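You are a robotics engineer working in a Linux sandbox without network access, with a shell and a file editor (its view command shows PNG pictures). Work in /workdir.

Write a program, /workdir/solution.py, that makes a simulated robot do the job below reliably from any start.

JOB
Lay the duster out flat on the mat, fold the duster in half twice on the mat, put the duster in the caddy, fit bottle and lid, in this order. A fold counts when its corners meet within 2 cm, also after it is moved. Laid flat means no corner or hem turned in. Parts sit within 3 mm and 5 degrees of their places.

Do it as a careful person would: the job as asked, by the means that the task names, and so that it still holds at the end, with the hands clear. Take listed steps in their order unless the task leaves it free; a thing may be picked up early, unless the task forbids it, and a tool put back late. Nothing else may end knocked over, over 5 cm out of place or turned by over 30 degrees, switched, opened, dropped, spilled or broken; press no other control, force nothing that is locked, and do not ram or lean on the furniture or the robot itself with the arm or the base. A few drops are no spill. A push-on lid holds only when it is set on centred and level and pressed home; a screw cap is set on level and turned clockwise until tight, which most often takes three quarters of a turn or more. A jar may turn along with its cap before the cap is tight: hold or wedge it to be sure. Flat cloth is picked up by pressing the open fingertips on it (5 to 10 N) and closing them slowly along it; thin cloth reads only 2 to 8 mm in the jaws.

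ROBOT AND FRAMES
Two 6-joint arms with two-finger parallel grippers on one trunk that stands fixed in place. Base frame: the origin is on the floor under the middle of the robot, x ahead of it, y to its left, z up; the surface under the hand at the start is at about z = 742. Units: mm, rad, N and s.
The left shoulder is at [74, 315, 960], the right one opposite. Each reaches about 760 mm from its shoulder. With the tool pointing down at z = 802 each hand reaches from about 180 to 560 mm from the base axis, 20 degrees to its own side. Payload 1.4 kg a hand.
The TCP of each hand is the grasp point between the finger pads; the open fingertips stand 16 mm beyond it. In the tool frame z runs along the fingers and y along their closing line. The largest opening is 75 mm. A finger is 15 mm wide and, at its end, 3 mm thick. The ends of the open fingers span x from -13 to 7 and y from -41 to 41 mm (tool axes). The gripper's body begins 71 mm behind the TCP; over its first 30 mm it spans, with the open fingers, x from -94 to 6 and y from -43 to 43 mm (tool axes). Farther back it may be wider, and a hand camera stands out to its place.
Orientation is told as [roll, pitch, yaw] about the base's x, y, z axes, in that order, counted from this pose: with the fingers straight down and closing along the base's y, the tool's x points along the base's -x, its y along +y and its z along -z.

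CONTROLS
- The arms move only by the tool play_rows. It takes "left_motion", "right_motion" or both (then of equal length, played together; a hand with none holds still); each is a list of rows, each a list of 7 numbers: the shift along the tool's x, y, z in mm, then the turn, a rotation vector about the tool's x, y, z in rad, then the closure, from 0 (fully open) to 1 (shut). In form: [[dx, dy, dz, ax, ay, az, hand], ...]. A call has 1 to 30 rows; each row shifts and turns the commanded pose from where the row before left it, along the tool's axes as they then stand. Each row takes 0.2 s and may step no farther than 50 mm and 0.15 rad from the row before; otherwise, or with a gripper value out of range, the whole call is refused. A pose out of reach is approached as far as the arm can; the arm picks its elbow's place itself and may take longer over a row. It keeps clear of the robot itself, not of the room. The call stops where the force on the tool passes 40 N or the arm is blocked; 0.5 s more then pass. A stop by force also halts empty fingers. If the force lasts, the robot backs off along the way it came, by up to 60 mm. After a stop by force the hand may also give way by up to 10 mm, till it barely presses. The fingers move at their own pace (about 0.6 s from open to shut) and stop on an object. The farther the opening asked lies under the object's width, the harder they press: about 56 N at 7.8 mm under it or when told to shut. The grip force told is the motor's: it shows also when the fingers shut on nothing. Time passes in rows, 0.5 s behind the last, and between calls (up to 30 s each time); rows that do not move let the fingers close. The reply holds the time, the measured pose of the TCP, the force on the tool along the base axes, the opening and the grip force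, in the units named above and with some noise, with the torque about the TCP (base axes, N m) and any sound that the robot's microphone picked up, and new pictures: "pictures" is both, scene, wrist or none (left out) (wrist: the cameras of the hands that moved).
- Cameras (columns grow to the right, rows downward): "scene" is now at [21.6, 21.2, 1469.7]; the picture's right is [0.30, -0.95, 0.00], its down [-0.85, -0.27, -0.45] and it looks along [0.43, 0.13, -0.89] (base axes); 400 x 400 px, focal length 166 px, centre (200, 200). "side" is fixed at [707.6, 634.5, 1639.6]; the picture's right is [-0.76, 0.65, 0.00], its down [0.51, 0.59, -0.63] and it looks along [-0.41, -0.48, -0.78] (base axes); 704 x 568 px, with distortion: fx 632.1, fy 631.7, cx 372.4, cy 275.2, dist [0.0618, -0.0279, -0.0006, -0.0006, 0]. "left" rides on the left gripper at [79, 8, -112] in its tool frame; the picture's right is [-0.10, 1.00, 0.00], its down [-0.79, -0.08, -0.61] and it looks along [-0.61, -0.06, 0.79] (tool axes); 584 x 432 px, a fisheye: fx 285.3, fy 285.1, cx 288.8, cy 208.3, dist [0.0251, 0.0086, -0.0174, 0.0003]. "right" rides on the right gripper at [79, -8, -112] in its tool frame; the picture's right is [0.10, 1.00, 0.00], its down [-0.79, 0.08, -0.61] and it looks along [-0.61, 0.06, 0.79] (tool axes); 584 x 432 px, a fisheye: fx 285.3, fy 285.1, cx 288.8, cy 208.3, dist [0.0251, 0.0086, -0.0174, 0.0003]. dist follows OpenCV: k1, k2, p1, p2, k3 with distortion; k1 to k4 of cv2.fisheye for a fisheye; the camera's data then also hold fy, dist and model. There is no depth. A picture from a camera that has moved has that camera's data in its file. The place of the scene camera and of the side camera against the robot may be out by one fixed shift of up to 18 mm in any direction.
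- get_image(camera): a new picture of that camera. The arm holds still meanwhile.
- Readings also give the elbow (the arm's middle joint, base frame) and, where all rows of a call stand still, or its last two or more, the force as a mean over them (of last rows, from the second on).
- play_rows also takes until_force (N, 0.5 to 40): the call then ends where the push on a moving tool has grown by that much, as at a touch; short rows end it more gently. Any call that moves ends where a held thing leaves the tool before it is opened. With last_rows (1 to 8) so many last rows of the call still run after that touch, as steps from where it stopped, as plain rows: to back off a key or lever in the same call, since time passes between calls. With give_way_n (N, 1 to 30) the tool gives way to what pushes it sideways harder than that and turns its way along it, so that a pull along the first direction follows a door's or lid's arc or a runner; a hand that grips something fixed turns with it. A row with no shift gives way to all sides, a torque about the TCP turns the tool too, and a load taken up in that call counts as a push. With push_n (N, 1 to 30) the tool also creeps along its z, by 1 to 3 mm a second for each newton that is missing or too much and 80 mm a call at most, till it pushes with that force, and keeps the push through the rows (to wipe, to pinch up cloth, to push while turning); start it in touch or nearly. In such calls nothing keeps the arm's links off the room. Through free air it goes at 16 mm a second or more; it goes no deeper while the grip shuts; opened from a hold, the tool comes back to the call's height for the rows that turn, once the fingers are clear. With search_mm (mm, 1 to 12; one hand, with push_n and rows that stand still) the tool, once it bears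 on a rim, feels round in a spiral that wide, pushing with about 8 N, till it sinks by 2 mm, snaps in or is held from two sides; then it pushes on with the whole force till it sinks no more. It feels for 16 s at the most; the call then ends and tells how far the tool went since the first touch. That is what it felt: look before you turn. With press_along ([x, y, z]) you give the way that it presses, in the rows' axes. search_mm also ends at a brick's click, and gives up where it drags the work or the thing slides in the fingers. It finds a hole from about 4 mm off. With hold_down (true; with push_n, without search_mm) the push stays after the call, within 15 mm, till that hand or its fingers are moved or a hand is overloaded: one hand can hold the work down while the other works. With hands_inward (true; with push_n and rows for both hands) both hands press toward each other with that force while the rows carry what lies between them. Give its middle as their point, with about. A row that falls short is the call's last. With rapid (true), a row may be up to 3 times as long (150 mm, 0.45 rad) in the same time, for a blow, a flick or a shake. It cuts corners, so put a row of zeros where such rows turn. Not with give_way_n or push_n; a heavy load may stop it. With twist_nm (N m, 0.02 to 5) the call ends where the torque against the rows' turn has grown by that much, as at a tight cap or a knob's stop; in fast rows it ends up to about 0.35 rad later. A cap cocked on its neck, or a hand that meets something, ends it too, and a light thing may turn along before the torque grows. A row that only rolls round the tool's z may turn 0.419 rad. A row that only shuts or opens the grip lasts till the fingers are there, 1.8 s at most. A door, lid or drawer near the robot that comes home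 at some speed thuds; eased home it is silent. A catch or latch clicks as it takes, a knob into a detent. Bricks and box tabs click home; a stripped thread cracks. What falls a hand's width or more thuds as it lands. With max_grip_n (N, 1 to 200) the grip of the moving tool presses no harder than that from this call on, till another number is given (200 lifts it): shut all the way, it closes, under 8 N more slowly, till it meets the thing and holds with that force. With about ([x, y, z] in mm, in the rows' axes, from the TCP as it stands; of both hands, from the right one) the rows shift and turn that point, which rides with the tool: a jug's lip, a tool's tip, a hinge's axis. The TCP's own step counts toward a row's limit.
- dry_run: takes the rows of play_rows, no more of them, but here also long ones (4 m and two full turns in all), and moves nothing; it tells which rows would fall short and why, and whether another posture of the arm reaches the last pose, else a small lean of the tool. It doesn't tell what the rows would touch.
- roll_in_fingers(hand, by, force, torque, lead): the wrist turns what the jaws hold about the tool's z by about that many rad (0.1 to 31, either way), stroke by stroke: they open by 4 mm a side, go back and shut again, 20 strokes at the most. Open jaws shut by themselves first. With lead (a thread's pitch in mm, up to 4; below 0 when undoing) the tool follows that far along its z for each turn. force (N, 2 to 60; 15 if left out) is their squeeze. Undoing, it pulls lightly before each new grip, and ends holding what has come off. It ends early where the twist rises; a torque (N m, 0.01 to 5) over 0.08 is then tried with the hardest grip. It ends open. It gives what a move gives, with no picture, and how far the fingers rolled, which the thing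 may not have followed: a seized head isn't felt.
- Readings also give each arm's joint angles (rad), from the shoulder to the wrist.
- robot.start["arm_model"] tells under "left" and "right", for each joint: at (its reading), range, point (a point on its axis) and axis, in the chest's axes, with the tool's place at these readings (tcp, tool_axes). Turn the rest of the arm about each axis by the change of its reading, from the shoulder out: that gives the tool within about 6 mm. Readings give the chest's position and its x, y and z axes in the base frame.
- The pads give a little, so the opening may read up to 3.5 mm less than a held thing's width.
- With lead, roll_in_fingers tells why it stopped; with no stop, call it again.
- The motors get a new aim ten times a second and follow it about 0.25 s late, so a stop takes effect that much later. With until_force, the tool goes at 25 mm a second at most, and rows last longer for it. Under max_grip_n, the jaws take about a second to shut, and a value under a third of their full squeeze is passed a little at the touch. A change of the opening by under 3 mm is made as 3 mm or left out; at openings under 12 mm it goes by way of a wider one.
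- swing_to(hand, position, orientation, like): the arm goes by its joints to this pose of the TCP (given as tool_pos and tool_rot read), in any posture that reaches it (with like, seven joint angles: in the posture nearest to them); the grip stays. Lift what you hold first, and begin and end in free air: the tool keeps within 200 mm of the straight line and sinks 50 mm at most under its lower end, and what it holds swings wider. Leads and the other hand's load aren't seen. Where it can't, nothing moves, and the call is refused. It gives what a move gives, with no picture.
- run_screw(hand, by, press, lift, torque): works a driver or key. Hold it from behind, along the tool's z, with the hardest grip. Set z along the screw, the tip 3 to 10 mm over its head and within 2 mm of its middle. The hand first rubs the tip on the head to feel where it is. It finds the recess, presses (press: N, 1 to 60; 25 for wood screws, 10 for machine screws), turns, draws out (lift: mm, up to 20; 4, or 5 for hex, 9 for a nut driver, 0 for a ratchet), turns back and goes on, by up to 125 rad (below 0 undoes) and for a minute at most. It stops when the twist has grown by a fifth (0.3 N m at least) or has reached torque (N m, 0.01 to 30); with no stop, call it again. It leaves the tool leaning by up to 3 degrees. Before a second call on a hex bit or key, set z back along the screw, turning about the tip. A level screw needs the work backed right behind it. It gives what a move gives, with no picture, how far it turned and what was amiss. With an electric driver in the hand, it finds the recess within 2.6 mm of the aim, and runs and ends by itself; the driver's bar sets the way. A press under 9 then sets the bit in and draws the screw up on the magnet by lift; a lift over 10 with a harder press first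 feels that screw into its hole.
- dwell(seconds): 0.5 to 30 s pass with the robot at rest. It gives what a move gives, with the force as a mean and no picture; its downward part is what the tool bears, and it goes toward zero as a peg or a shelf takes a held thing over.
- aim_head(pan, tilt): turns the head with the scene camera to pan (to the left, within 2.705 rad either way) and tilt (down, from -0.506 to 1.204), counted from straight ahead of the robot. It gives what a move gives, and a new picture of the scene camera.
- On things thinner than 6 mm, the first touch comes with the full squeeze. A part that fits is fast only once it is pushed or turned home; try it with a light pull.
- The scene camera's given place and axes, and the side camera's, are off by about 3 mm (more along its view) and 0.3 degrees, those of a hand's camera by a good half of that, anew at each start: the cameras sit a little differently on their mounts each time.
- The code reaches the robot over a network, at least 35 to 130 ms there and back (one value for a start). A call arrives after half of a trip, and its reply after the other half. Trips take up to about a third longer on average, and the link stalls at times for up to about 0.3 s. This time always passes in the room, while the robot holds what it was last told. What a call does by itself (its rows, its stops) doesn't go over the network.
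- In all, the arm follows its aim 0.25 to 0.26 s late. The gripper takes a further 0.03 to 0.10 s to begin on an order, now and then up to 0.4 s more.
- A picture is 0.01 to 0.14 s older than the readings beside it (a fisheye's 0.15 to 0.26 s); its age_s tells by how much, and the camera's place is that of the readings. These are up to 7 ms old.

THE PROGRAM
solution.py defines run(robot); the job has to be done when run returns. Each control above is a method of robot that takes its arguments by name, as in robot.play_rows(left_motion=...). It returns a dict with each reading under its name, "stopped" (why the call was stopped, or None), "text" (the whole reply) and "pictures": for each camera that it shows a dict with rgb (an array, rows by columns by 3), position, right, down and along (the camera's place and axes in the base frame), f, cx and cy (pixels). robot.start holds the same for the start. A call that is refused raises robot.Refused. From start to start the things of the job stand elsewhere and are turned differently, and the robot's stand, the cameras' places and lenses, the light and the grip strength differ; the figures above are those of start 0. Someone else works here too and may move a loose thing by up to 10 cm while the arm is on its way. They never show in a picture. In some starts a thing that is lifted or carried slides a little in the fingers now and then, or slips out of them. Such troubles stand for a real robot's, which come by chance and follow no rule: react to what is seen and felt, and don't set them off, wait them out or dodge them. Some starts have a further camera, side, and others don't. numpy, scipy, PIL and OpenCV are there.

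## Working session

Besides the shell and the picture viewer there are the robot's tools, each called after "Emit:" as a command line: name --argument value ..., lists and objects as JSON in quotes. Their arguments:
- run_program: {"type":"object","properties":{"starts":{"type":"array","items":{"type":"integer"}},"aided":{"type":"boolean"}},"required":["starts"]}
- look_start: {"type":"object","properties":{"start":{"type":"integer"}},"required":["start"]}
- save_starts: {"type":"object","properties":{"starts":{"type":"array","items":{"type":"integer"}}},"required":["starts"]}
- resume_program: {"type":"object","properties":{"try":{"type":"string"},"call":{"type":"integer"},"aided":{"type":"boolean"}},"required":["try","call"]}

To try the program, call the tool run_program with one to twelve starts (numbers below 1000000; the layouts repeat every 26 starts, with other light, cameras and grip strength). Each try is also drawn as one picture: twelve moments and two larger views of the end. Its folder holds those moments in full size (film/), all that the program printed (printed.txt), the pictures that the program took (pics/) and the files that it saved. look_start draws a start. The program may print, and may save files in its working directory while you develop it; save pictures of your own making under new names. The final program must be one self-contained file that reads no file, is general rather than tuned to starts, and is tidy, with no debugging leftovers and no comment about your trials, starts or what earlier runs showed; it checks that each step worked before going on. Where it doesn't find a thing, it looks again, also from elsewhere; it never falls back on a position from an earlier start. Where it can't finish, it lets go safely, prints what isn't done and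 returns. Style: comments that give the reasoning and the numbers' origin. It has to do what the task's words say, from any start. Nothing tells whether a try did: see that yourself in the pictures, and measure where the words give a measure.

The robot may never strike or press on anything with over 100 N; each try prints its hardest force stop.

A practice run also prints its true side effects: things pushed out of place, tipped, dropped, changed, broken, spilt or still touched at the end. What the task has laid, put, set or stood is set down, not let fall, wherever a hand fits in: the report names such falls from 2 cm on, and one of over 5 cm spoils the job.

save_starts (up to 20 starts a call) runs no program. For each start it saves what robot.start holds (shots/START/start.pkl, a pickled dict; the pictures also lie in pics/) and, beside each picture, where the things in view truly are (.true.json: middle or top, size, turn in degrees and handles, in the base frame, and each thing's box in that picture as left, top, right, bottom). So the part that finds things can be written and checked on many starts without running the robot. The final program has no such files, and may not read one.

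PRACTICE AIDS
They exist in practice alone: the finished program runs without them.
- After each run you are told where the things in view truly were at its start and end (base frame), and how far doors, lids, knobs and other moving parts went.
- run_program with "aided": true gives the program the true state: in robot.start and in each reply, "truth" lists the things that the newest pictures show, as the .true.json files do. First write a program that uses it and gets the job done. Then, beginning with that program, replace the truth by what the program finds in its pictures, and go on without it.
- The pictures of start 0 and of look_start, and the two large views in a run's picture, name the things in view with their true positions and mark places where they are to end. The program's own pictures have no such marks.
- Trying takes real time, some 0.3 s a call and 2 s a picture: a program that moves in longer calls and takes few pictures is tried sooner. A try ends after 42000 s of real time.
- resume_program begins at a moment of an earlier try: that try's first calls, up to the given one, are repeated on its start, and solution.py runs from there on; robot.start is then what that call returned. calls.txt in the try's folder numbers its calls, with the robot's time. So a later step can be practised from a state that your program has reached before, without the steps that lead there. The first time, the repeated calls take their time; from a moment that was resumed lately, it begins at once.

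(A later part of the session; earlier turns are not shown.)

```bash
cd /workdir; cat src/p03_arm.py
```

```text
# ----------------------------------------------------------------------------
# The arms: self-calibration on the mat, and moves that allow for friction
# ----------------------------------------------------------------------------

class Calibration:
    """Kalman filter for how an arm truly stands, given its readings.

    The readings are off by up to 6 degrees. Every hand picture that shows the
    mat's edges tells the camera's true pose, and so trains this model. All
    places in the program are thereby counted from the mat.

    Unknowns, as (mean, spread), from fits of this model to the arms:"""

    PRIOR = np.array(
        [(0, .015), (0, .02), (0, .02), (0, .05), (0, .05), (0, .06)]              # joint offsets, rad
        + [(.42, .15), (.08, .05), (.05, .05), (.07, .1), (.15, .1), (.12, .1)]    # twist per rad of lag
        + [(0, 1e-6), (.0008, .0005), (0, .0015), (.007, .004), (.008, .01), (.004, .01)]  # sag per N m
        + [(0, 1.5), (0, 1.5), (0, 4), (0, .003), (0, .003), (0, .003)]            # tool shift and turn
        + [(6, 14), (0, 14), (0, 5), (0, .008), (-.015, .008)])                    # base shift and lean
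    UNMODELLED = np.diag(np.square([0.8, 0.8, 0.6, 0.002, 0.002, 0.002]))          # what such fits leave

    def __init__(self, hand):
        self.hand = hand
        self.mean = self.PRIOR[:, 0].copy()
        self.cov = np.diag(self.PRIOR[:, 1] ** 2)

    def pose(self, q, lag):
        """The true TCP and tool axes, and how they change with the unknowns."""
        p, rot, points, axes = forward(self.hand, q)
        # Rough masses (kg) of the links and the hand; only the trend with posture matters.
        masses = [(1, points[1:3].mean(0), 1.2), (2, points[2:4].mean(0), 1.0),
                  (4, points[4], 0.85), (5, p - rot @ (30, 0, 95), 0.8)]
        load = 9.81e-3 * sum(m * (np.arange(6) <= link) * cross2(c - points, axes) for link, c, m in masses)
        m = self.mean
        p, rot, points, axes = forward(self.hand, q + m[:6] + m[6:12] * lag + m[12:18] * load)
        joints = np.vstack([np.cross(axes, p - points).T, axes.T])
        arm, lean = p + rot @ m[18:21] - points[0], turn([m[27], m[28], 0])
        base = np.vstack([np.c_[np.eye(3), np.cross(np.eye(3)[:2], arm).T], np.c_[np.zeros((3, 3)), np.eye(3)[:, :2]]])
        slope = np.hstack([joints, joints * lag, joints * load, np.kron(np.eye(2), rot), base])
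        return points[0] + m[24:27] + lean @ arm, lean @ rot @ turn(m[21:24]), slope

    def joints_for(self, p, rot):
        """The readings at which the tool truly has this pose."""
        aim_p, aim_rot = p, rot
        for _ in range(3):
            q = np.clip(inverse(self.hand, aim_p, aim_rot)[0], JOINT_MIN, JOINT_MAX)
            true_p, true_rot, _ = self.pose(q, np.zeros(6))
            read_p, read_rot = forward(self.hand, q)[:2]
            aim_p, aim_rot = p + read_p - true_p, rot @ true_rot.T @ read_rot
        return np.clip(inverse(self.hand, aim_p, aim_rot)[0], JOINT_MIN, JOINT_MAX)

    def correct(self, view, read, q, lag, mat):
        """Gives the view its true place, and the tool's as view.tool; learns from the mat's edges, if given."""
        p, rot, slope = self.pose(q, lag)
        offset, mount = read[1].T @ (view.p - read[0]), read[1].T @ view.rot
        rays = []
        if mat is not None:
            rays = view.rays(mat_border(view))
            rays = rays[np.abs(mat.outside(border_misfit(mat, MAT_Z, rays, p + rot @ offset, rot @ mount)[1])) < 90]
        spread = slope @ self.cov @ slope.T + self.UNMODELLED
        whiten = np.linalg.cholesky(np.linalg.inv(spread)).T
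        x, view.support = np.zeros(6), 0

        def misfit(x):
            tool = turn(x[3:]) @ rot
            return view.focal[0] * border_misfit(mat, MAT_Z, rays, p + x[:3] + tool @ offset, tool @ mount)[0]

        def slope_at(x):
            steps = np.diag([0.1] * 3 + [0.0003] * 3)
            return np.array([(misfit(x + s) - misfit(x - s)) / (2 * s.sum()) for s in steps]).T

        if len(rays) >= 30:
            # Neighbouring border points err together, so each counts as if good to 1 px only.
            first = np.clip(view.focal[0] * np.sqrt(np.trace(spread[3:, 3:])) + 2, 3, 25)
            for width in np.repeat(np.geomspace(first, 0.7, 5), 3):
                r, grad = misfit(x), slope_at(x)
                # What hides the mat gives false edges inside it, never outside.
                weight = 1 / (1 + (r / width / np.where(r > 0, 1 + width / 8, 1)) ** 2) ** 2 / max(width / 2, 1) ** 2
                info = grad.T @ (weight[:, None] * grad)
                pull = grad.T @ (weight * (grad @ x - r))
                x = np.linalg.solve(info + whiten.T @ whiten, pull)
            r = misfit(x)
            support = int(np.sum(np.abs(r) < 0.8))
            if support >= max(25, 0.4 * len(r)) and np.mean(r > 2.5) < 0.08 and norm(whiten @ x) < 7:
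                view.support = support
                gain = self.cov @ slope.T @ whiten.T @ whiten
                self.mean += gain @ x
                self.cov -= gain @ (spread - np.linalg.inv(info + whiten.T @ whiten)) @ gain.T
            else:
                x = np.zeros(6)
        view.tool = p + x[:3], turn(x[3:]) @ rot
        view.p, view.rot = view.tool[0] + view.tool[1] @ offset, view.tool[1] @ mount
        view.surprise = x


class Arm:
    # Friction leaves each joint about this far short of its command (readings against commands).
    FRICTION = np.array([0.005, 0.018, 0.016, 0.011, 0.010, 0.009])
    STIFFNESS = np.array([80.0, 80.0, 80.0, 10.0, 10.0, 10.0])   # N m / rad; agrees with the force readings

    def __init__(self, hand, reply):
        self.hand = hand
        self.calibration = Calibration(hand)
        self.closure = 0.0
        self.grip = None    # how it pinches the duster, while it does
        self.in_step = True     # whether the commanded pose is known exactly
        self.take(reply)
        self.anchor()

    def take(self, reply):
        rot = Rotation.from_euler("xyz", reply[self.hand + "_tool_rot"]).as_matrix() @ FINGERS_DOWN
        self.read = np.array(reply[self.hand + "_tool_pos"], float), rot
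        self.q = inverse(self.hand, *self.read)[0]
        self.width, self.joints = reply[self.hand + "_width"], list(reply[self.hand + "_joint angles"])
        self.squeeze = reply[self.hand + "_finger_force"]
        self.force = np.array(reply.get(self.hand + "_mean force", reply[self.hand + "_force"]), float)

    def anchor(self):
        """Takes the present readings for the commanded pose."""
        self.sent, self.aim, self.lead = self.read, self.q.copy(), np.zeros(6)
        self.goal = self.pose()
        self.stance = stance_of(*self.goal)

    def lag(self):
        return np.clip(self.q - inverse(self.hand, *self.sent)[0], -0.04, 0.04)

    def pose(self):
        return self.calibration.pose(self.q, self.lag())[:2]

    def tips(self):
        p, rot = self.pose()
        return p + rot @ (-3, 0, TIP)

    def command(self, q):
        """Joint command that brings the arm to q: it leads by the friction, the way each joint goes."""
        step = q - self.aim
        moving = np.abs(step) > 0.0015
        self.lead = np.where(moving, np.sign(step) * self.FRICTION, self.lead)
        self.aim = np.where(moving, q, self.aim)
        return np.clip(q + self.lead, JOINT_MIN - 0.03, JOINT_MAX + 0.03)

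    def pushing(self, pose, force, point=(-3, 0, TIP)):
        """Joint command for a pose in which a point of the tool bears on something: it bends the soft joints just so far."""
        self.goal, q = pose, self.calibration.joints_for(*pose)
        p, rot, points, axes = forward(self.hand, q)
        return self.command(q + np.cross(axes, p + rot @ point - points) @ force / 1000 / self.STIFFNESS)

    def row_to(self, q, closure):
        p, rot = forward(self.hand, q)[:2]
        row = [*(self.sent[1].T @ (p - self.sent[0])), *turn_vector(self.sent[1].T @ rot), closure]
        self.sent = p, rot
        return [float(v) for v in row]


def rest_stance(hand):
    """Up and out to the side, out of the other hand's way and of the head's view."""
    return Stance((280, 400 * SIDE[hand], 965), 0, 0.15)


def raised(hand, p, rot):
    """This pose moved up over everything on the table, and inward where the reach asks for it."""
    inward = -at(along(bearing(hand, p)), 0)
    for back in range(0, 120, 15):
        higher = at(p, max(p[2], 915)) + back * inward
        if reaches(hand, higher, rot, spare=5, margin=0):
            return higher, rot
    return p, rot


def rows_needed(hand, q0, q1):
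    """A row may go 50 mm and 0.15 rad at most; the fastest eighth of the move sets the pace.

    Shoulder and elbow lift the arm's weight, and fall behind if asked for more than 0.1 rad a row."""
    poses = [forward(hand, q)[:2] for q in np.linspace(q0, q1, 9)]
    pace = max(max(norm(p1 - p0) / 46, norm(turn_vector(rot0.T @ rot1)) / 0.138)
               for (p0, rot0), (p1, rot1) in zip(poses, poses[1:]))
    return max(1, int(np.ceil(8 * pace)), int(np.ceil((np.abs(q1 - q0) / (.14, .1, .1, .16, .16, .16)).max())))


def straight(starts, legs):
    """The hands' stances at each row on straight lines; each leg is ({hand: stance}, mm to a row)."""
    for goals, step in legs:
        # The yaw is counted from the arm's bearing, so it never passes the last joint's end stops.
        ends = {hand: [np.r_[s.tips, wrap(s.yaw - bearing(hand, s.tips)), s.pitch, s.roll] for s in (starts[hand], goal)]
                for hand, goal in goals.items()}
        count = int(np.ceil(max(max(norm((b - a)[:3]) / step, norm((b - a)[3:]) / 0.12, 1) for a, b in ends.values())))
        for share in np.arange(1, count + 1) / count:
            between = {hand: a + share * (b - a) for hand, (a, b) in ends.items()}
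            yield {hand: Stance(x[:3], x[3] + bearing(hand, x), *x[4:]) for hand, x in between.items()}
        starts = goals


class Rig:
    """Both arms and the cameras. Poses given to it are true ones: (TCP, tool axes)."""

    def __init__(self, robot):
        self.robot = robot
        self.arms = {hand: Arm(hand, robot.start) for hand in SIDE}
        self.mat = self.caddy = None
        self.floor = None   # the part of the mat that is clear of other things
        self.room = {}      # boxes to keep out of, by name, as (footprint, top)

    def take(self, reply):
        for arm in self.arms.values():
            arm.take(reply)
        return reply

    def angles(self, hand):
        return inverse(hand, *self.arms[hand].goal)[0]

    def room_gap(self, hand, q):
        """How clear one arm is of the table, the boxes and the robot's body."""
        shape = balls(hand, q)
        gaps = [body_gap(hand, q), (shape[1:, 2] - shape[1:, 3]).min() - MAT_Z]
        for square, top in self.room.values():
            gaps.append((np.hypot(square.distance(shape), np.maximum(shape[:, 2] - top, 0)) - shape[:, 3]).min())
        return min(gaps)

    def arms_gap(self, angles):
        """How clear the arms are of each other with these hands at these joint angles, and the other as it stands.

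        The robot refuses a row by its own readings, so those must be clear too; 12 mm are for the commands' lead."""
        angles = {hand: angles[hand] if hand in angles else self.angles(hand) for hand in SIDE}
        least = gap(*(balls(hand, q) for hand, q in angles.items()))
        if least < 60:
            errors = {hand: arm.calibration.mean for hand, arm in self.arms.items()}
            least = min(least + 6, gap(*(balls(hand, q - errors[hand][:6]) - np.r_[errors[hand][24:27], 0]
                                         for hand, q in angles.items())))
        return least - 12

    def clearance(self, angles):
        return min(self.arms_gap(angles), *(self.room_gap(hand, q) for hand, q in angles.items()))

    def stance_gap(self, *steps):
        """The least clearance in mm over these {hand: stance}."""
        return min(self.clearance(angles_of(poses_of(stances))) for stances in steps)

    def kept_apart(self, stances):
        """Where the arms would meet, both hands lean away from each other until they don't."""
        best = -np.inf, stances
        if len(stances) == 2:
            inward = unit(unit((stances["right"].tips - stances["left"].tips)[:2]) + (0, -1))
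            for lean in np.arange(0, 0.9, 0.04):
                leant = {hand: stance.swung(SIDE[hand] * lean * inward) for hand, stance in stances.items()}
                best = max(best, (self.arms_gap(angles_of(poses_of(leant))), leant), key=lambda b: b[0])
                if best[0] >= 0:
                    break
        return best[1]

    def play(self, commands, still=0, **options):
        """Plays joint commands, given for each hand as a list of (angles, closure)."""
        steps = {hand: [] for hand in commands}
        last = {hand: inverse(hand, *self.arms[hand].sent)[0] for hand in commands}
        for step in zip(*commands.values()):
            parts = 1 if options.get("rapid") else max(rows_needed(hand, last[hand], q) for hand, (q, _) in zip(commands, step))
            for hand, (q, closure) in zip(commands, step):
                steps[hand] += [(between, closure) for between in np.linspace(last[hand], q, parts + 1)[1:]]
                last[hand], self.arms[hand].closure = q, closure
        for hand in commands:
            steps[hand] += [(last[hand], self.arms[hand].closure)] * still
        count = max(map(len, steps.values()))
        for first in range(0, count, 30):
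            rows = {hand + "_motion": [self.arms[hand].row_to(*step) for step in steps[hand][first:first + 30]]
                    for hand in commands}
            reply = self.take(self.robot.play_rows(**rows, **options))
            # A row that falls short ends the call as well, but is told under a name of its own.
            stopped = reply["stopped"] or next((name for name in reply if "out of reach" in name), None)
            if not stopped:
                continue
            say('SHORT', [reply[n] for n in reply if 'out of reach' in n], 'gap', self.arms_gap({h: a.q + a.calibration.mean[:6] for h, a in self.arms.items()}), [np.round(a.q, 3).tolist() for a in self.arms.values()]) #DEV
            for arm in self.arms.values():     # after a stop the robot commands the pose that it measures
                arm.sent, arm.in_step = arm.read if arm.hand in commands else arm.sent, False
            if "left the tool" not in stopped or any(self.arms[hand].grip is None for hand in commands):
                for hand in commands:
                    self.arms[hand].anchor()
                raise Knocked(stopped)
            # Cloth that shifts between closing jaws stops a call too, so go on; the caller checks its grip.
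            row = re.search(r"row (\d+)", stopped)
            done = min(first + (int(row.group(1)) if row else 30), count - 1)
            return self.play({hand: steps[hand][done:] for hand in commands}, **options)

    def fall_into_step(self, hand):
        """Rows only shift the commanded pose. After a call was cut short, this tells the robot the pose itself."""
        arm = self.arms[hand]
        angles = Rotation.from_matrix(arm.sent[1] @ FINGERS_DOWN).as_euler("xyz")
        try:
            before = arm.read[0] #DEV
            self.take(self.robot.swing_to(hand=hand, position=arm.sent[0].tolist(), orientation=angles.tolist(), like=arm.joints))
            say('INSTEP', hand, arm.read[0] - before) #DEV
            arm.in_step = True
        except self.robot.Refused as refusal:
            print("swing_to:", refusal)

    def follow(self, path, still=0, **options):
        """Goes by the joints through a list of {hand: pose}, a row or more to each."""
        commands = {}
        for hand, goal in path[-1].items():
            arm = self.arms[hand]
            commands[hand] = [(arm.command(arm.calibration.joints_for(*poses[hand])), arm.closure) for poses in path]
            arm.goal = goal
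        self.play(commands, still, **options)

    def parted(self, poses):
        """Poses a little way off, to which these hands get with the arms drawing apart from the start."""
        start = angles_of(poses)

        def moved(hand, outward, up):
            q = inverse(hand, poses[hand][0] + up * UP, poses[hand][1])[0]
            return q - (outward, 0, 0, 0, 0, 0)

        def merit(end):
            steps = [{hand: start[hand] + share * (q - start[hand]) for hand, q in end.items()} for share in (0.1, 0.4, 1)]
            room = min(0, *(self.room_gap(hand, q) for step in steps for hand, q in step.items()))
            return np.dot([self.arms_gap(step) for step in steps], (6, 1, 0.3)) + 8 * room

        ways = [[moved(hand, outward, up) for outward in (0, 0.2) for up in (0, 40) if up or not outward or p[2] > 790]
                for hand, (p, _) in poses.items()]
        best = max((dict(zip(poses, ends)) for ends in product(*ways)), key=merit)
        return {hand: forward(hand, q)[:2] for hand, q in best.items()}

    def swing(self, goals, still=0):
        """By the joints to these poses or stances, round about if the straight way is not clear."""
        poses = {hand: goal.pose(hand) if isinstance(goal, Stance) else goal for hand, goal in goals.items()}
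        now, first = {hand: self.arms[hand].goal for hand in goals}, []

        def aside(where):
            return {hand: stance_of(*pose).moved((0, 55 * SIDE[hand], 45)).pose(hand) for hand, pose in where.items()}

        def least_gap(route):
            stops = [np.array([*angles_of(stop).values()]) for stop in [now] + route + [poses]]
            return min(self.clearance(dict(zip(poses, q))) for a, b in zip(stops, stops[1:]) for q in np.linspace(a, b, 12))

        if self.arms_gap({}) < -5:  # from so near, the robot lets the arms only part
            now = self.parted(now)
            first = [now]
        rest = {hand: rest_stance(hand).pose(hand) for hand in goals}
        risen, above = ({hand: raised(hand, *where[hand]) for hand in goals} for where in (now, poses))
        routes = [[], [above], [risen], [risen, above], [aside(poses)], [aside(now)], [aside(now), aside(poses)],
                  [risen, aside(above), aside(poses)], [aside(now), aside(risen), aside(above), aside(poses)]]
        routes += [[risen, {**risen, hand: above[hand]}, above] for hand in goals]
        routes += [[aside(risen), rest, {**rest, hand: aside(above)[hand]}, aside(above)] for hand in goals]
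        enough = min(5, *(self.clearance(angles_of(end)) - 3 for end in (now, poses)))
        route = next((route for route in routes if least_gap(route) >= enough), None)
        if route is None:
            route = max(routes, key=least_gap)
            say('tight swing', least_gap(route), enough) #DEV
            if least_gap(route) < min(enough - 5, -18):   # more than the balls and boxes have to spare
                raise Failed("no clear way for the arm")
        for hand, goal in goals.items():
            self.arms[hand].stance = goal if isinstance(goal, Stance) else stance_of(*goal)
        self.follow(first + route + [poses], still)
        for hand in goals:
            if not self.arms[hand].in_step:
                self.fall_into_step(hand)
                self.follow([{hand: poses[hand]}], still)

    def line(self, *legs, still=0, **options):
        """Straight from stance to stance; each leg is ({hand: stance}, mm to a row)."""
        steps = [self.kept_apart(stances) for stances in straight({hand: arm.stance for hand, arm in self.arms.items()}, legs)]
        for hand, stance in steps[-1].items():
            self.arms[hand].stance = stance
        self.follow([poses_of(stances) for stances in steps], still, **options)

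    def shifted(self, hands, shift):
        return {hand: self.arms[hand].stance.moved(shift) for hand in hands}

    def press(self, hands, force, still=1):
        """Leans the fingertips on what is under them."""
        self.play({hand: [(self.arms[hand].pushing(self.arms[hand].goal, -share * force * UP), self.arms[hand].closure)
                          for share in (0.5, 1)] for hand in hands}, still)

    def rub(self, shifts, widths, force, rows, still=1):
        """Slides the hands by these shifts with a downward force, while the jaws go to these openings."""
        commands = {}
        for hand, shift in shifts.items():
            arm = self.arms[hand]
            closures = np.linspace(arm.closure, 1 - widths[hand] / OPENING, rows + 1)[1:]
            # Small steps under 12 mm would go by way of a wider opening, so that part is one step.
            closures[:-1] = np.minimum(closures[:-1], 0.8)
            start, step, commands[hand] = arm.stance, arm.grip.step * (closures[-1] > 0.9), []
            for row, closure in enumerate(closures, 1):
                arm.stance = start.moved(shift * row / rows)
                if step:
                    arm.stance.roll = np.arcsin(step / max(OPENING * (1 - closure), 10 + 1.5 * abs(step)))
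                # A row that only works the jaws may last 1.8 s; with a hair of roll it lasts 0.2 s.
                hair = (0, 0, 0, 0, 0, 0.002 * ((rows - row) % 2))
                commands[hand].append((arm.pushing(arm.stance.pose(hand), -force * UP) + hair, float(closure)))
        self.play(commands, still)

    def slide(self, legs, force):
        """Drags the fingertips over the mat with a downward force; each leg is a shift for each hand.

        The soft wrists would trail by 2 cm, so the commands also allow for friction of 0.6 times that force."""
        commands = {hand: [] for hand in legs[0]}
        for shifts in legs:
            rows = int(np.ceil(max(map(norm, shifts.values())) / 7))
            for hand, shift in shifts.items():
                arm = self.arms[hand]
                for _ in range(rows):
                    arm.stance = arm.stance.moved(at(shift / rows, 0))
                    commands[hand].append((arm.pushing(arm.stance.pose(hand), force * at(0.6 * unit(shift), -1)), arm.closure))
        self.play(commands, still=1)

    def settle(self, hands, within=2.0, tries=3):
        """Takes out what friction has left between each hand and its goal."""
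        for _ in range(tries):
            commands = {}
            for hand in hands:
                arm = self.arms[hand]
                p, rot = arm.pose()
                if norm(p - arm.goal[0]) + 100 * norm(turn_vector(rot @ arm.goal[1].T)) <= within + 0.5:
                    continue
                error = arm.calibration.joints_for(*arm.goal) - arm.calibration.joints_for(p, rot)
                lead, way = inverse(hand, *arm.sent)[0] - arm.q, np.sign(error)
                # A joint that is pushed the right way already needs the rest of the way on top;
                # one that must turn back needs its friction the other way as well.
                moving = np.abs(error) > np.array([1, 1, 1, 2, 2, 4]) * 0.001
                arm.lead = np.where(moving, way * np.maximum(way * lead, 0.85 * Arm.FRICTION), lead)
                arm.aim = arm.q + error * moving
                commands[hand] = [(arm.aim + arm.lead, arm.closure)]
            if not commands:
                return
            self.play(commands, still=1)

    def grip(self, widths, still=0, **options):
        """Moves the jaws to these openings; the row lasts until they are there."""
        self.play({hand: [(inverse(hand, *self.arms[hand].sent)[0], 1 - width / OPENING)]
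                   for hand, width in widths.items()}, still, **options)

    def look(self, hand, learn=True):
        """A picture from a hand at rest, with its true place. learn=False leaves the calibration alone."""
        arm = self.arms[hand]
        for _ in range(4):
            view = View(self.robot.get_image(camera=hand)["pictures"][hand])
            # A picture is older than its given place, so it is of use only if the arm had come to rest.
            if norm(view.p - arm.read[0] - arm.read[1] @ hand_camera(hand)[0]) < 2.5:
                break
            say('stale', norm(view.p - arm.read[0] - arm.read[1] @ hand_camera(hand)[0])) #DEV
            self.take(self.robot.dwell(seconds=0.5))
        arm.calibration.correct(view, arm.read, arm.q, arm.lag(), self.mat if learn else None)
        rows, cols = view.rgb.shape[:2]
        covered = behind_gripper(np.stack(np.meshgrid(np.arange(cols), np.arange(rows)), -1), arm.width).astype(np.uint8)
        for *centre, radius in balls(OTHER[hand], self.angles(OTHER[hand])):
            size = view.focal[0] * (radius + 15) / max(norm(centre - view.p), 100)
            cv2.circle(covered, tuple(int(x) for x in view.project(centre)[0]), int(size), 1, -1)
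        view.covered = covered > 0
        return view
```

```bash
cd /workdir; cat src/p07_pinching.py src/p09_folding.py src/p11_main.py src/dev.py
```

```text
# ----------------------------------------------------------------------------
# Pinching the duster
# ----------------------------------------------------------------------------

PRESS = 6.0         # N; the task says 5 to 10
HELD = 0.9          # empty jaws read 0, one doubled layer about 1.6 mm
# Ways to pinch a corner, closing along one of its hems: how far the jaws' middle is along
# that hem and in from it, and their opening. The next is tried when one gets no hold.
PINCHES = [(25, 15, 42), (30, 17, 46), (39, 16, 44)]
PITCHES = sorted(np.arange(-0.5, 0.81, 0.1), key=abs)


def survey(rig, hands, square, distance=420):
    """Looks at the duster where it should be, and again from elsewhere if part of it is hidden; None if it is not on the mat."""
    duster, views = None, []
    for _ in range(3):
        views += look_at(rig, hands, spread_over(square, MAT_Z), distance, unlike=views)
        try:
            duster = Duster(views[-len(hands):], rig.mat.centre)
        except Failed:
            square, distance = rig.mat, 480
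            continue
        if duster.unseen < 15 or len(hands) == 1:
            break
        square = Square(duster.centre, 0, np.abs(duster.border - duster.centre).max())
    return duster


def stances_at(rig, hand, tips, yaws, pitches=PITCHES):
    """Ways to set both fingertips down at this place at about one of these yaws, as (cost, stance), the best first.

    Far places need the hand swung forward, which works only when it faces away from its shoulder."""
    found, home = [], bearing(hand, tips)
    wanted = wrap(np.array(yaws) - home)
    for yaw in {*np.clip(wanted[:, None] + (0, 0.2, -0.2, 0.45, -0.45, 0.8, -0.8), -1.8, 1.8).ravel()}:
        for pitch in pitches:
            # A swung hand stands on one edge of its fingers, which should be the one at this place.
            edge = at(5 * np.clip(pitch / 0.15, -1, 1) * along(home + yaw), 6 * abs(np.sin(pitch)))
            stance = Stance(tips + edge, home + yaw, pitch)
            pose = stance.leant(hand, 0)
            if (reaches(hand, *pose, spare=20) and reaches(hand, *stance.moved(25 * UP).leant(hand, 0))
                    and rig.room_gap(hand, inverse(hand, *pose)[0]) > 0):
                found.append((2.5 * np.abs(yaw - wanted).min() + 0.8 * abs(pitch), stance))
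                break
    return sorted(found, key=lambda f: f[0])


class Grip:
    """A hand's way of pinching the duster by a spot of its outline.

    The hand shifts by `draw` while the jaws shut, so that the finger on the
    side of the duster's body stays put and only the other one gathers cloth."""

    def __init__(self, spot, stance, bite, draw, cost, layers=0):
        self.spot, self.bite, self.cost = spot, bite, cost
        self.draw = float(draw @ left_of(along(stance.yaw)))
        # With one finger on the mat and one on so many layers, the hand is rolled to touch with both.
        self.step = 2.0 * layers * np.sign(self.draw)
        self.stance = Stance(stance.tips + layers * UP, stance.yaw, stance.pitch, np.arcsin(self.step / bite))

    def shift(self, stance):
        return at(self.draw * left_of(along(stance.yaw)), 0)

    def shut(self):
        return self.stance.moved(self.shift(self.stance))

    def over(self, height):
        """A swung hand comes down along its fingers."""
        return self.stance.moved(at(-max(self.stance.pitch, 0) * max(height - 12, 0) * along(self.stance.yaw), height))

    def approach(self):
        return self.over(75).moved(at(-12 * along(self.stance.yaw), 0))

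    def overhang(self, way):
        """How far the spot lies beyond the shut jaws in this direction, as the cloth lay."""
        return float((self.spot.tip - self.shut().tips)[:2] @ way)


def grips_at(rig, hand, spot, offset, closing, bite, drawn=False, cost=0.0, layers=0):
    """Grips at an offset from the spot that close along a direction, the best first."""
    tips = at(spot.tip[:2] + offset, MAT_Z)
    if any(box.distance(tips) < bite / 2 + 8 for box, _ in rig.room.values()):
        return []
    return [Grip(spot, stance, bite, drawn * bite / 2 * closing, cost + more, layers)
            for more, stance in stances_at(rig, hand, tips, heading(closing) + np.array([-0.5, 0.5]) * np.pi)]


def spot_grips(rig, hand, spot, style=0, toward=None):
    """Grips for a corner or a point of a hem, the best first; `toward` is the way to the other hand.

    The weave bends easily only along the hems, so the jaws close along one: if they can,
    across the way to the other hand, as the ridge in them would else run on as a long pleat."""
    reach, inset, bite = PINCHES[style]
    if not isinstance(spot, Corner):
        return grips_at(rig, hand, spot, -inset * spot.out, left_of(spot.out), bite)
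    if spot.angle < 1.1:    # several layers rolled to a point
        return grips_at(rig, hand, spot, -32 * spot.out, left_of(spot.out), 45)
    grips = []
    for way, run, side in zip(spot.ways, spot.runs, (1, -1)):
        offset = (reach + inset * max(1 / np.tan(spot.angle), 0)) * way + side * inset * left_of(way)
        cost = 0.6 * ramp(run, 70, 30) + (0 if toward is None else 2.5 * abs(way @ unit(toward)))
        grips += grips_at(rig, hand, spot, offset, way, bite, drawn=True, cost=cost)
    return sorted(grips, key=lambda grip: grip.cost)


def grips_gap(rig, grips):
    """The least clearance on the way down to these grips and while they shut."""
    return rig.stance_gap(*({hand: stage(grip) for hand, grip in grips.items()}
                            for stage in (Grip.approach, lambda grip: grip.stance, Grip.shut)))


def holding(rig):
    return [hand for hand, arm in rig.arms.items() if arm.grip and arm.closure == 1 and HELD < arm.width < 24]


def find_again(view, spot):
    """How far from where it was seen before a close look shows the spot; None if the duster is not there."""
    sighting, shifts = Sighting(view, spot.tip, 90), []
    if isinstance(spot, Corner):
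        for other in sighting.corners:
            point, miss = meeting((spot.eye, other.eye), (spot.tip, other.tip))
            level = view.on_plane(view.project(other.tip), spot.tip[2])[0]
            # Two looks from much the same side don't tell the height.
            crossed = norm(np.cross(unit(point - spot.eye), unit(point - other.eye))) > 0.35
            tip = point if crossed and miss < 5 and MAT_Z - 4 < point[2] < MAT_Z + 40 else level
            if other.out @ spot.out > 0.6 and norm(tip[:2] - spot.tip[:2]) < 24:
                shifts.append(at(tip - spot.tip, 0))
    elif not spot.raised:
        steps = np.arange(-20.0, 21.0)
        cells = sighting.cell(spot.tip[:2] + np.outer(steps, spot.out))
        cloth = sighting.cloth[cells]
        edges = np.flatnonzero(cloth[:-1] & ~cloth[1:] & ~sighting.blind[cells][1:])
        shifts = [at(steps[edge] * spot.out, 0) for edge in edges]
    if shifts:
        return min(shifts, key=norm)
    inner, outer = (sighting.cell(spot.tip[:2] + np.outer(reach, spot.out)) for reach in ((-14, -32), (22, 45)))
    return np.zeros(3) if (sighting.cloth | sighting.hidden)[inner].any() and not sighting.cloth[outer].all() else None


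def pinch(rig, grips, force=PRESS, lift=30):
    """Pinches up the duster with {hand: grip}, and tells which hands got hold of it.

    Someone may have moved it while the arm was on its way, so each hand looks again from close by."""
    for hand, grip in grips.items():
        rig.arms[hand].closure, rig.arms[hand].grip = 1 - grip.bite / OPENING, grip
    rig.swing({hand: grip.approach() for hand, grip in grips.items()}, still=3)
    shifts = {hand: find_again(rig.look(hand), grip.spot) if grip.spot else np.zeros(3) for hand, grip in grips.items()}
    if any(shift is None for shift in shifts.values()):
        raise Failed("the duster is no longer where it was")

    def over(height):
        return {hand: grip.over(height).moved(shifts[hand]) for hand, grip in grips.items()}

    rig.line((over(40), 25), (over(12), 14), still=1)
    rig.settle(grips, tries=1)
    rig.line((over(2), 10))
    rig.press(grips, force)
    dev_pinch(rig, grips, shifts) #DEV
    rig.rub({hand: grip.shift(grip.stance) for hand, grip in grips.items()}, dict.fromkeys(grips, 0.0), force, 6, still=2)
    rig.line((rig.shifted(grips, 10 * UP), 8), (rig.shifted(grips, lift * UP), 15))
    say('lifted', [rig.arms[h].width for h in grips]) #DEV
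    missed = [hand for hand in grips if hand not in holding(rig)]
    if missed:  # a mere wisp of cloth must not be dragged off
        rig.grip(dict.fromkeys(missed, 30))
    return [hand for hand in grips if hand not in missed]


def take_hold(rig, grips):
    """Pinches; a hand that misses tries the other ways of pinching its spot."""
    pinch(rig, grips)
    for hand, grip in grips.items():
        for style in range(1, len(PINCHES)):
            if hand in holding(rig):
                break
            # Like the first in yaw, as the way on was planned with that.
            choices = [g for g in spot_grips(rig, hand, grip.spot, style) if grips_gap(rig, {hand: g}) > 0]
            if choices:
                pinch(rig, {hand: min(choices, key=lambda g: g.cost + abs(wrap(g.stance.yaw - grip.stance.yaw)))})
    return holding(rig)


def let_go(rig, hands, wider=22):
    """Opens on the mat as the pinch closed, and further, which smooths its ridge out again; then rises."""
    arms = {hand: rig.arms[hand] for hand in hands}
    widths = {hand: min(arm.grip.bite + wider, OPENING) for hand, arm in arms.items()}
    rig.press(hands, 2.5)
    rig.rub({hand: -arm.grip.shift(arm.stance) * widths[hand] / arm.grip.bite for hand, arm in arms.items()}, widths, 2.5, 7)
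    rise(rig, hands)


def rise(rig, hands):
    for hand in hands:
        rig.arms[hand].grip = None
    rig.line((rig.shifted(hands, 20 * UP), 10), (rig.shifted(hands, 100 * UP), 40))


class TwoHands:
    """Both hands on the duster, to be moved and turned as one."""

    def __init__(self, stances):
        self.stances = stances
        left, right = stances["left"].tips, stances["right"].tips
        self.width, self.middle, self.line = norm(left - right), (left + right)[:2] / 2, heading(left - right)

    def yaw(self, hand, place, twist):
        """The hand's yaw, counted from its bearing, when it has turned along with the duster."""
        stance = self.stances[hand]
        home = bearing(hand, stance.tips)
        return wrap(stance.yaw - home) + twist + home - bearing(hand, place)

    def over(self, middle, height, twist, width):
        places = {hand: middle + side * along(self.line + twist) * width / 2 for hand, side in SIDE.items()}
        return {hand: Stance(at(place, MAT_Z + height), bearing(hand, place) + np.clip(self.yaw(hand, place, twist), -1.8, 1.8))
                for hand, place in places.items()}


def set_down(rig):
    """Lowers whatever the hands still hold of the duster, well inside the mat's edges, and lets go."""
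    hands = holding(rig)
    if hands:
        middle = np.mean([rig.arms[hand].stance.tips for hand in hands], axis=0)
        shift = at(rig.floor.nearest(middle, 130) - middle[:2], 0)
        # From over the caddy it must first clear the rim, hanging at full length.
        up = max(1020 - middle[2], 0) * UP if rig.floor.outside(middle) > 20 else 0 * UP
        rig.line((rig.shifted(hands, up), 30), (rig.shifted(hands, up + shift), 30),
                 ({hand: s.raised_to(MAT_Z + 8) for hand, s in rig.shifted(hands, shift).items()}, 20))
        let_go(rig, hands, 0)


def retreat(rig):
    """After a knock or a failed step: lets go, and gets both hands up and away."""
    for attempt in range(4):
        try:
            if attempt < 2:
                set_down(rig)
            rig.grip(dict.fromkeys(SIDE, 55), still=2, max_grip_n=200)
            for arm in rig.arms.values():
                arm.grip = None
            low = [hand for hand, arm in rig.arms.items() if arm.stance.tips[2] < 850]
            if low and (attempt % 2 or rig.arms_gap({}) > -5):
                rig.follow([{hand: backed(rig.arms[hand].goal, distance) for hand in low} for distance in (25, 70)])
            park(rig, SIDE)
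            return
        except Failed as failure:
            print("while backing off:", failure)
            say('FAILED retreat', failure) #DEV


# ----------------------------------------------------------------------------
# Folding the duster and putting it away
#
# A fold is draped: the duster is pinched on its middle line and lifted, so
# that its halves hang against each other, and is then laid down trailing.
# ----------------------------------------------------------------------------

FOLD_BITE = 44.0
NEAR_PITCH = 0.6    # hands that face each other like this come within 80 mm
HANG = DUSTER / 2 - FOLD_BITE / 2       # what hangs below the jaws


class Drape(TwoHands):
    """The way in which both hands lift the duster by a fold and lay it down around `centre`.

    It is drawn toward the heading `slant` if `side` is 1, and the other way if it is -1."""

    def __init__(self, rig, stances, centre, slant, side):
        super().__init__(stances)
        self.rig, self.centre, self.slant, self.side = rig, centre, slant, side
        self.twist, self.way, across = wrap(slant + np.pi / 2 - self.line), side * along(slant), along(slant + np.pi / 2)
        self.end = centre + (HANG - DUSTER / 4) * self.way
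        # The run is as long as the room allows; what it has beyond HANG drags the hems straight.
        for self.run in range(240, 150, -10):
            self.start = self.end - self.run * self.way
            hems = self.start + np.outer((1, -1), across) * (self.width / 2 + 20)
            if rig.floor.outside(hems).max() < 20 and hems[:, 0].min() > 235:
                break

    def held(self, middle, height, share=1.0, swing=0.0):
        return {hand: Stance(s.tips, s.yaw, self.stances[hand].pitch, self.stances[hand].roll).swung(-swing * self.way).eased(hand)
                for hand, s in self.over(middle, height, share * self.twist, self.width + 2).items()}

    def lifting(self):
        return [(self.held(self.middle, height, 0), 16) for height in (90, HANG + 40)]

    def laying(self):
        return [(self.held(self.middle + share * (self.start - self.middle), HANG + 30, share), 24) for share in (0.33, 0.67, 1)] + \
            [(self.held(self.start + 70 * self.way, HANG - 20), 20), (self.held(self.end - 35 * self.way, 26, 1, 0.3), 20),
             (self.held(self.end, 13, 1, 0.3), 12)]

    def cost(self):
        """Of turning the hands against the cloth, leaning them, coming near things, and a short run."""
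        cost = (240 - self.run) / 100
        for stances in (self.held(self.start, HANG + 30), self.held(self.end + 30 * self.way, 13)):
            leans = [stance.lean(hand) for hand, stance in stances.items()]
            if None in leans or min(body_gap(hand, inverse(hand, *s.leant(hand, lean))[0])
                                    for (hand, s), lean in zip(stances.items(), leans)) < 0:
< truncated lines 299-337 >
...t, MAT_Z), [heading(-spot.out)], [NEAR_PITCH])
    return Grip(spot, found[0][1], bite, np.zeros(2), found[0][0]) if found and found[0][0] < 1.2 else None


def strip_edges(strip):
    """For each hand the middle of the strip's long edge on its side, and which hand has the closed one."""
    closed = "left" if strip.axes[0][1] > 0 else "right"
    return {hand: Spot(strip.place((side * strip.half[0], 0)), side * strip.axes[0], raised=True)
            for hand, side in ((closed, 1), (OTHER[closed], -1))}, closed


def second_drape(rig, stances):
    """It ends with the fold toward the caddy."""
    slant = TwoHands(stances).line - np.pi / 2
    drapes = [Drape(rig, stances, rig.floor.nearest(wish, 125), slant, -np.sign(np.sin(slant)))
              for wish in product((370, 400, 430, 460), (-30, 10, 50))]
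    return min(drapes, key=Drape.cost)


def strip_cost(rig, strip):
    """How hard the second fold is to get at, even if the strip comes to lie a little off."""
    grips = [facing_grip(rig, hand, spot, 15, FOLD_BITE) for shift in ((0, 0), (15, 15), (15, -15))
             for hand, spot in strip_edges(Square(strip.centre + shift, strip.yaw, strip.half))[0].items()]
    return sum(4 if grip is None else grip.cost - 0.8 * NEAR_PITCH for grip in grips)


def plan_first_fold(rig, box):
    """Grips on the middles of the side hems, and the drape from there.

    The strip is laid down aslant: only so can both hands get at its middle line for the second fold."""
    choices, best = {}, (np.inf, None, None)
    for hand, side in SIDE.items():
        spot = Spot(box.place((0, side * box.half[1])), side * box.axes[1])
        grips = grips_at(rig, hand, spot, -15 * spot.out, box.axes[0], FOLD_BITE)
        choices[hand] = [next(g for g in grips if np.sign(g.stance.yaw) == way) for way in {np.sign(g.stance.yaw) for g in grips}]
    for slant in (-0.85, -1.0, -1.15, 0.85, 1.0, 1.15):
        extent = DUSTER / 2 * np.abs([np.sin(slant), np.cos(slant)]) + DUSTER / 4 * np.abs([np.cos(slant), np.sin(slant)])
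        for wish in ((390, 0), (390, rig.floor.centre[1]), (430, 0)):
            centre = rig.floor.nearest(wish, extent + 12)
            later = strip_cost(rig, Square(centre, rig.floor.yaw + slant, (DUSTER / 4, DUSTER / 2))) + 0.3 * (slant > 0)
            for left, right, side in product(choices["left"], choices["right"], (-1, 1)):
                cost = later + left.cost + right.cost + 0.1 * side
                if cost < best[0]:
                    drape = Drape(rig, {"left": left.stance, "right": right.stance}, centre, rig.floor.yaw + slant, side)
                    best = min(best, (cost + drape.cost(), {"left": left, "right": right}, drape), key=lambda b: b[0])
    if best[1] is None:
        raise Failed("the duster's hems are out of reach")
    return best[1:]


def fold_once(rig, duster):
    """Both hands fold the flat duster by the middles of its side hems."""
    grips, plan = plan_first_fold(rig, duster.rectangle(rig.floor.axes[0]))
    if len(pinch(rig, grips)) < 2:
        raise Failed("the hands got no hold on the duster's hems")
    return Drape(rig, {hand: arm.stance for hand, arm in rig.arms.items()}, plan.centre, plan.slant, plan.side)


def fold_again(rig, strip):
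    """Folds the strip across its middle.

    A pinch takes only the top layer, except at the closed edge. So one hand lifts the strip
    there, which raises a ridge in both layers, and the other takes that near the open edge."""
    edges, first = strip_edges(strip)
    second = OTHER[first]
    grip = facing_grip(rig, first, edges[first], 8, FOLD_BITE)
    if grip is None:
        raise Failed("the folded duster is out of reach")
    park(rig, [second])
    if not pinch(rig, {first: grip}, lift=12):
        raise Failed("the hand got no hold on the folded duster")
    base, out = rig.arms[first].stance.raised_to(MAT_Z + 3), edges[second].out
    for height, inset, force, bite in DEV['tents']:
        shortening = 139 - np.sqrt(139**2 - height**2)
        rig.line(({first: base.moved(at(0.6 * shortening * out, height))}, 12), still=1)
        dev_look(rig, [first], 'tent') #DEV
        spot = Spot(edges[second].tip[:2] - 0.4 * shortening * out, out, raised=True)
        grip = facing_grip(rig, second, spot, inset * (1 - shortening / 139), bite)
        if grip is None:
            raise Failed("the folded duster is out of reach")
        say('TENT', height, inset, force, bite, 'gap', grips_gap(rig, {second: grip})) #DEV
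        if pinch(rig, {second: grip}, force, lift=25):
            dev_look(rig, [second], 'tent') #DEV
            if rig.arms[second].width > 2.8:
                return second_drape(rig, {hand: arm.stance for hand, arm in rig.arms.items()})
            rig.line((rig.shifted([second], -22 * UP), 12))
            let_go(rig, [second], 0)
    raise Failed("the hand got no hold on both layers")


def put_away(rig, packet):
    """Takes the folded duster by its last fold and trails it over the caddy's rim, which keeps its layers together."""
    park(rig, ["left"])
    locate_caddy(rig)
    hand, caddy = "right", rig.caddy
    spot = Spot(packet.place((packet.half[0], 0)), packet.axes[0], raised=True)
    way = min([*caddy.axes, *-caddy.axes], key=lambda axis: axis[1])
    twist = wrap(heading(way) - heading(spot.out))
    choices = grips_at(rig, hand, spot, -10 * spot.out, left_of(spot.out), FOLD_BITE)
    if DEV['carry'] == 1: choices = grips_at(rig, hand, spot, -6 * spot.out, -spot.out, 40, drawn=True, layers=4) #DEV
    grip = min(choices, key=lambda g: g.cost + 2 * max(abs(wrap(g.stance.yaw + twist)) - 1.6, 0), default=None)
    if grip is None or not pinch(rig, {hand: grip}, lift=20):
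        raise Failed("the hand got no hold on the folded duster")
    stance, high = rig.arms[hand].stance, 830
    dev_look(rig, [hand], 'tent') #DEV

    def over(past, z):
        place = caddy.centre + (past - RIM_HALF) * way
        return {hand: Stance(at(place, z), wrist_yaw(hand, place, stance.yaw + twist))}

    rig.line((over(-110, (785 + high) / 2), 16), (over(-45, high), 16), still=1)
    dev_look(rig, [], 'carried') #DEV
    if hand not in holding(rig):
        raise Failed("the duster slipped out of the jaws")
    rig.line((over(50, high), 16), still=1)
    dev_look(rig, [], 'carried') #DEV
    rig.line((over(115, 800), 14), (over(150, 762), 10), still=1)
    dev_look(rig, [hand], 'inside') #DEV
    rig.grip({hand: 30}, still=2)
    rig.arms[hand].grip = None
    rig.line((over(150, 785), 8), (over(150, 870), 20))
    return way


def lies_in_caddy(rig, way):
    """Still folded, and wholly below and within the rim, so that the lid will fit."""
    view = look_at(rig, ["right"], spread_over(rig.caddy, 770), 330)[0]
    duster = Duster([view], rig.caddy.centre, 200)
    at_rim = view.on_plane(view.project(np.c_[duster.border, np.full(len(duster.border), CLOTH_Z)]), RIM_Z)
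    say('in caddy', float(rig.caddy.outside(at_rim).max())) #DEV
    return folded(duster, way, 2) is not None and rig.caddy.outside(at_rim).max() < 2


def stow_duster(rig):
    """Opens, folds and stows the duster. Each step starts from a new look, and a fold that is not neat is undone."""
    opener, work = Opener(rig), work_square(rig)
    drape, folds, strayed = None, 0, False
    for _ in range(70):
        try:
            square = Square(drape.centre, 0, (175, 105)[folds - 1]) if folds else Square(work.centre, work.yaw, work.half + 30)
            duster = None if strayed else survey(rig, SIDE, square, 360 if folds else 420)
            if duster is None or rig.mat.outside(duster.centre) > 0:
                folds, strayed = 0, False
                fetch(rig)
                continue
            box = folds and folded(duster, drape.way, folds)
            if not folds: dev_round(rig, duster) #DEV
            if not box:
                folds = 0
            if folds == 2:
                way = put_away(rig, box)
                if lies_in_caddy(rig, way):
                    return
                strayed = True
            elif folds == 1 or opener.is_done(duster):
                save_state(rig, '%d_%d' % (folds, DEV['calls'])) #DEV
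                drape = fold_again(rig, box) if folds else fold_once(rig, duster)
                drape.perform()
                folds, opener = folds + 1, Opener(rig)
                opener.pinched = [arm.tips() for arm in rig.arms.values()]
            else:
                opener.step(duster)
        except Failed as failure:
            print("while handling the duster:", failure)
            say('FAILED', failure) #DEV
            retreat(rig)
    raise Failed("the duster is not folded and in the caddy")


def run(robot):
    rig = Rig(robot)
    calibrate(rig)
    take_stock(rig)
    stow_duster(rig)
    for part in (Bottle, Lid):
        fit_part(rig, part)
    park(rig, SIDE)


# ---- development only ----
import pickle, os, time
DEV = dict(views=[], truth=None, t=0, calls=0, log=[], rig=None)
def say(*a):
    s = ' '.join(np.array2string(np.asarray(x), precision=1, suppress_small=True) if isinstance(x, np.ndarray) else ('%.2f' % x if isinstance(x, float) else str(x)) for x in a)
    with open('dev.txt', 'a') as f: f.write('[%d %.0fs] %s\n' % (DEV['calls'], DEV['t'], s))
class TimeUp(BaseException): pass
class Spy:
    def __init__(s, robot): s.r = robot; s.start = robot.start; s.Refused = robot.Refused; DEV['truth'] = robot.start.get('truth')
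    def __getattr__(s, n):
        f = getattr(s.r, n)
        def g(**k):
            if DEV['t'] > DEV.get('limit', 1e9): raise TimeUp()
            r = f(**k); DEV['calls'] += 1; DEV['t'] = r.get('t', DEV['t'])
            if r.get('truth'):
                old = {t['name'] + ('T' if 'top' in t else ''): t for t in DEV['truth'] or []}
                old.update({t['name'] + ('T' if 'top' in t else ''): t for t in r['truth']}); DEV['truth'] = list(old.values())
            if r.get('stopped'): say('STOPPED', r['stopped'], '|', r.get('text','')[:0])
            if 'sound' in r.get('text', '') or 'heard' in r.get('text', ''): say('SOUND', [l for l in r['text'].split('\n') if 'sound' in l or 'heard' in l])
            return r
        return g
def truth(name, top=False):
    for t in DEV['truth'] or []:
        if t['name'] == name and ('top' in t) == top: return t
def keep(view, label=''):
    d = {k: (np.packbits(v) if k == 'covered' else v) for k, v in view.__dict__.items() if k not in ('smooth', 'share', 'rgb')}
    os.makedirs('views', exist_ok=True); n = len(DEV['views']); DEV['views'].append(0)
    cv2.imwrite('views/%03d.png' % n, view.rgb[:, :, ::-1])
    pickle.dump((d, label, DEV['truth'], DEV['calls'], DEV['rig'] and DEV['rig'].mat and DEV['rig'].mat.__dict__), open('views/%03d.pkl' % n, 'wb'))
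    du = truth('duster')
    say('view', n, label, getattr(view, 'hand', ''), getattr(view, 'support', ''), *([view.surprise * [1, 1, 1, 57, 57, 57]] if hasattr(view, 'surprise') else []), *([np.array(du['own_corners']).astype(int).tolist(), du['lies_open']] if du else []))
    return view
_look = Rig.look
def _look2(self, hand, *a, **k):
    DEV['rig'] = self
    import sys
    v=_look(self, hand, *a, **k); v.hand=hand; v.width=self.arms[hand].width
    return keep(v, sys._getframe(1).f_code.co_name.replace('<listcomp>','look_at'))
Rig.look = _look2
def side_view(rig, label='side'):
    if 'side' in rig.robot.start['pictures'] or DEV.get('side'): return keep(View(rig.robot.get_image(camera='side')['pictures']['side']), label)
def _flat(o):
    if isinstance(o, Spy): return None
    if type(o).__name__ in globals() and hasattr(o, '__dict__'): return ('__obj__', type(o).__name__, _flat(o.__dict__))
    if isinstance(o, dict): return {k: _flat(v) for k, v in o.items()}
    if isinstance(o, (list, tuple)): return type(o)(_flat(v) for v in o)
    return o
def _unflat(o):
    if isinstance(o, tuple) and len(o) == 3 and isinstance(o[0], str) and o[0] == '__obj__':
        x = object.__new__(globals()[o[1]]); x.__dict__.update(_unflat(o[2])); return x
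    if isinstance(o, dict): return {k: _unflat(v) for k, v in o.items()}
    if isinstance(o, (list, tuple)): return type(o)(_unflat(v) for v in o)
    return o
def save_state(obj, name):
    pickle.dump((_flat(obj), DEV['truth']), open('state_%s.pkl' % name, 'wb')); say('STATE', name)
def load_state(path, robot):
    obj, DEV['truth'] = pickle.load(open(path, 'rb')); obj = _unflat(obj); getattr(obj, 'rig', obj).robot = robot; return obj
try: DEV['var']=int(os.getcwd().split('start')[-1].split('_')[0])
except Exception: DEV['var']=0
def offset(rig):
    return at(rig.mat.centre-np.array(truth('mat',True)['top'][:2]),0)
def own(rig):
    return np.array(truth('duster')['own_corners'])+offset(rig)
def dev_pinch(rig,grips,shifts):
    for h,g in grips.items():
        c=g.spot or Spot(g.stance.tips,None); d=np.linalg.norm(own(rig)[:,:2]-c.tip[:2]-shifts[h][:2],axis=1) if truth('duster') else np.zeros(1)
        say('PINCH',h,type(c).__name__,c.tip,'q',float(getattr(c,'quality',0)),'angle',float(getattr(c,'angle',0)),'own',int(d.argmin()),float(d.min()),'bite',g.bite,'draw',g.draw,'cost',float(g.cost),'yaw',int(np.degrees(wrap(g.stance.yaw))),'pitch',g.stance.pitch,'shift',shifts[h],'err',rig.arms[h].tips()-g.stance.tips-shifts[h],'F',rig.arms[h].force)
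def dev_look(rig,hands,label):
    if not DEV.get('looks',1): return
    for h in hands:
        v=View(rig.robot.get_image(camera=h)['pictures'][h]); a=rig.arms[h]; a.calibration.correct(v,a.read,a.q,a.lag(),None); v.hand=h; v.width=a.width
        keep(v,label); say('  tips',h,a.tips(),'w',a.width)
    if label in ('hang','draped','carried','inside','tent','shaken','unshaken') and not side_view(rig,label+'_side'):
        keep(View(rig.robot.get_image(camera='scene')['pictures']['scene']),label+'_scene')
def gaps(rig):
    c=own(rig); return np.array([np.linalg.norm(c[i]-c[j]) for i,j in ((0,1),(1,2),(2,3),(3,0),(0,2),(1,3))])
def dev_fold(rig,duster,box,stray):
    say('FOLD size',2*box.half,'at',box.centre,'yaw',box.yaw,'stray',float(stray.min()),float(stray.max()),'spread',duster.spread,*(['gaps',gaps(rig),'top',truth('duster')['top_z'],'open',truth('duster')['lies_open']] if truth('duster') else []))
def dev_part(rig,hand,part):
    rig.look(hand,learn=False); dev_parts(rig)
def dev_parts(rig):
    if truth('caddy'):
        c=Square(truth('caddy',True)['top'],np.radians(truth('caddy',True)['yaw']+90),0)
        say('  TRUE', *[x for n in ('polish bottle','caddy lid') for x in (n,c.local(truth(n)['centre']),truth(n)['foot_top_z'],truth(n)['yaw'],truth(n)['tilt'])],'caddy',truth('caddy')['centre'],truth('caddy')['yaw'])
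def dev_round(rig,duster):
    n=DEV['round']=DEV.get('round',-1)+1
    du=truth('duster')
    say('ROUND',n,'spread',duster.spread,*(['true',du['lies_open'],'top',du['top_z'],'gaps',gaps(rig)] if du else []),'unseen',duster.unseen,[round(float(c.quality),2) for c in duster.corners[:4]])
```

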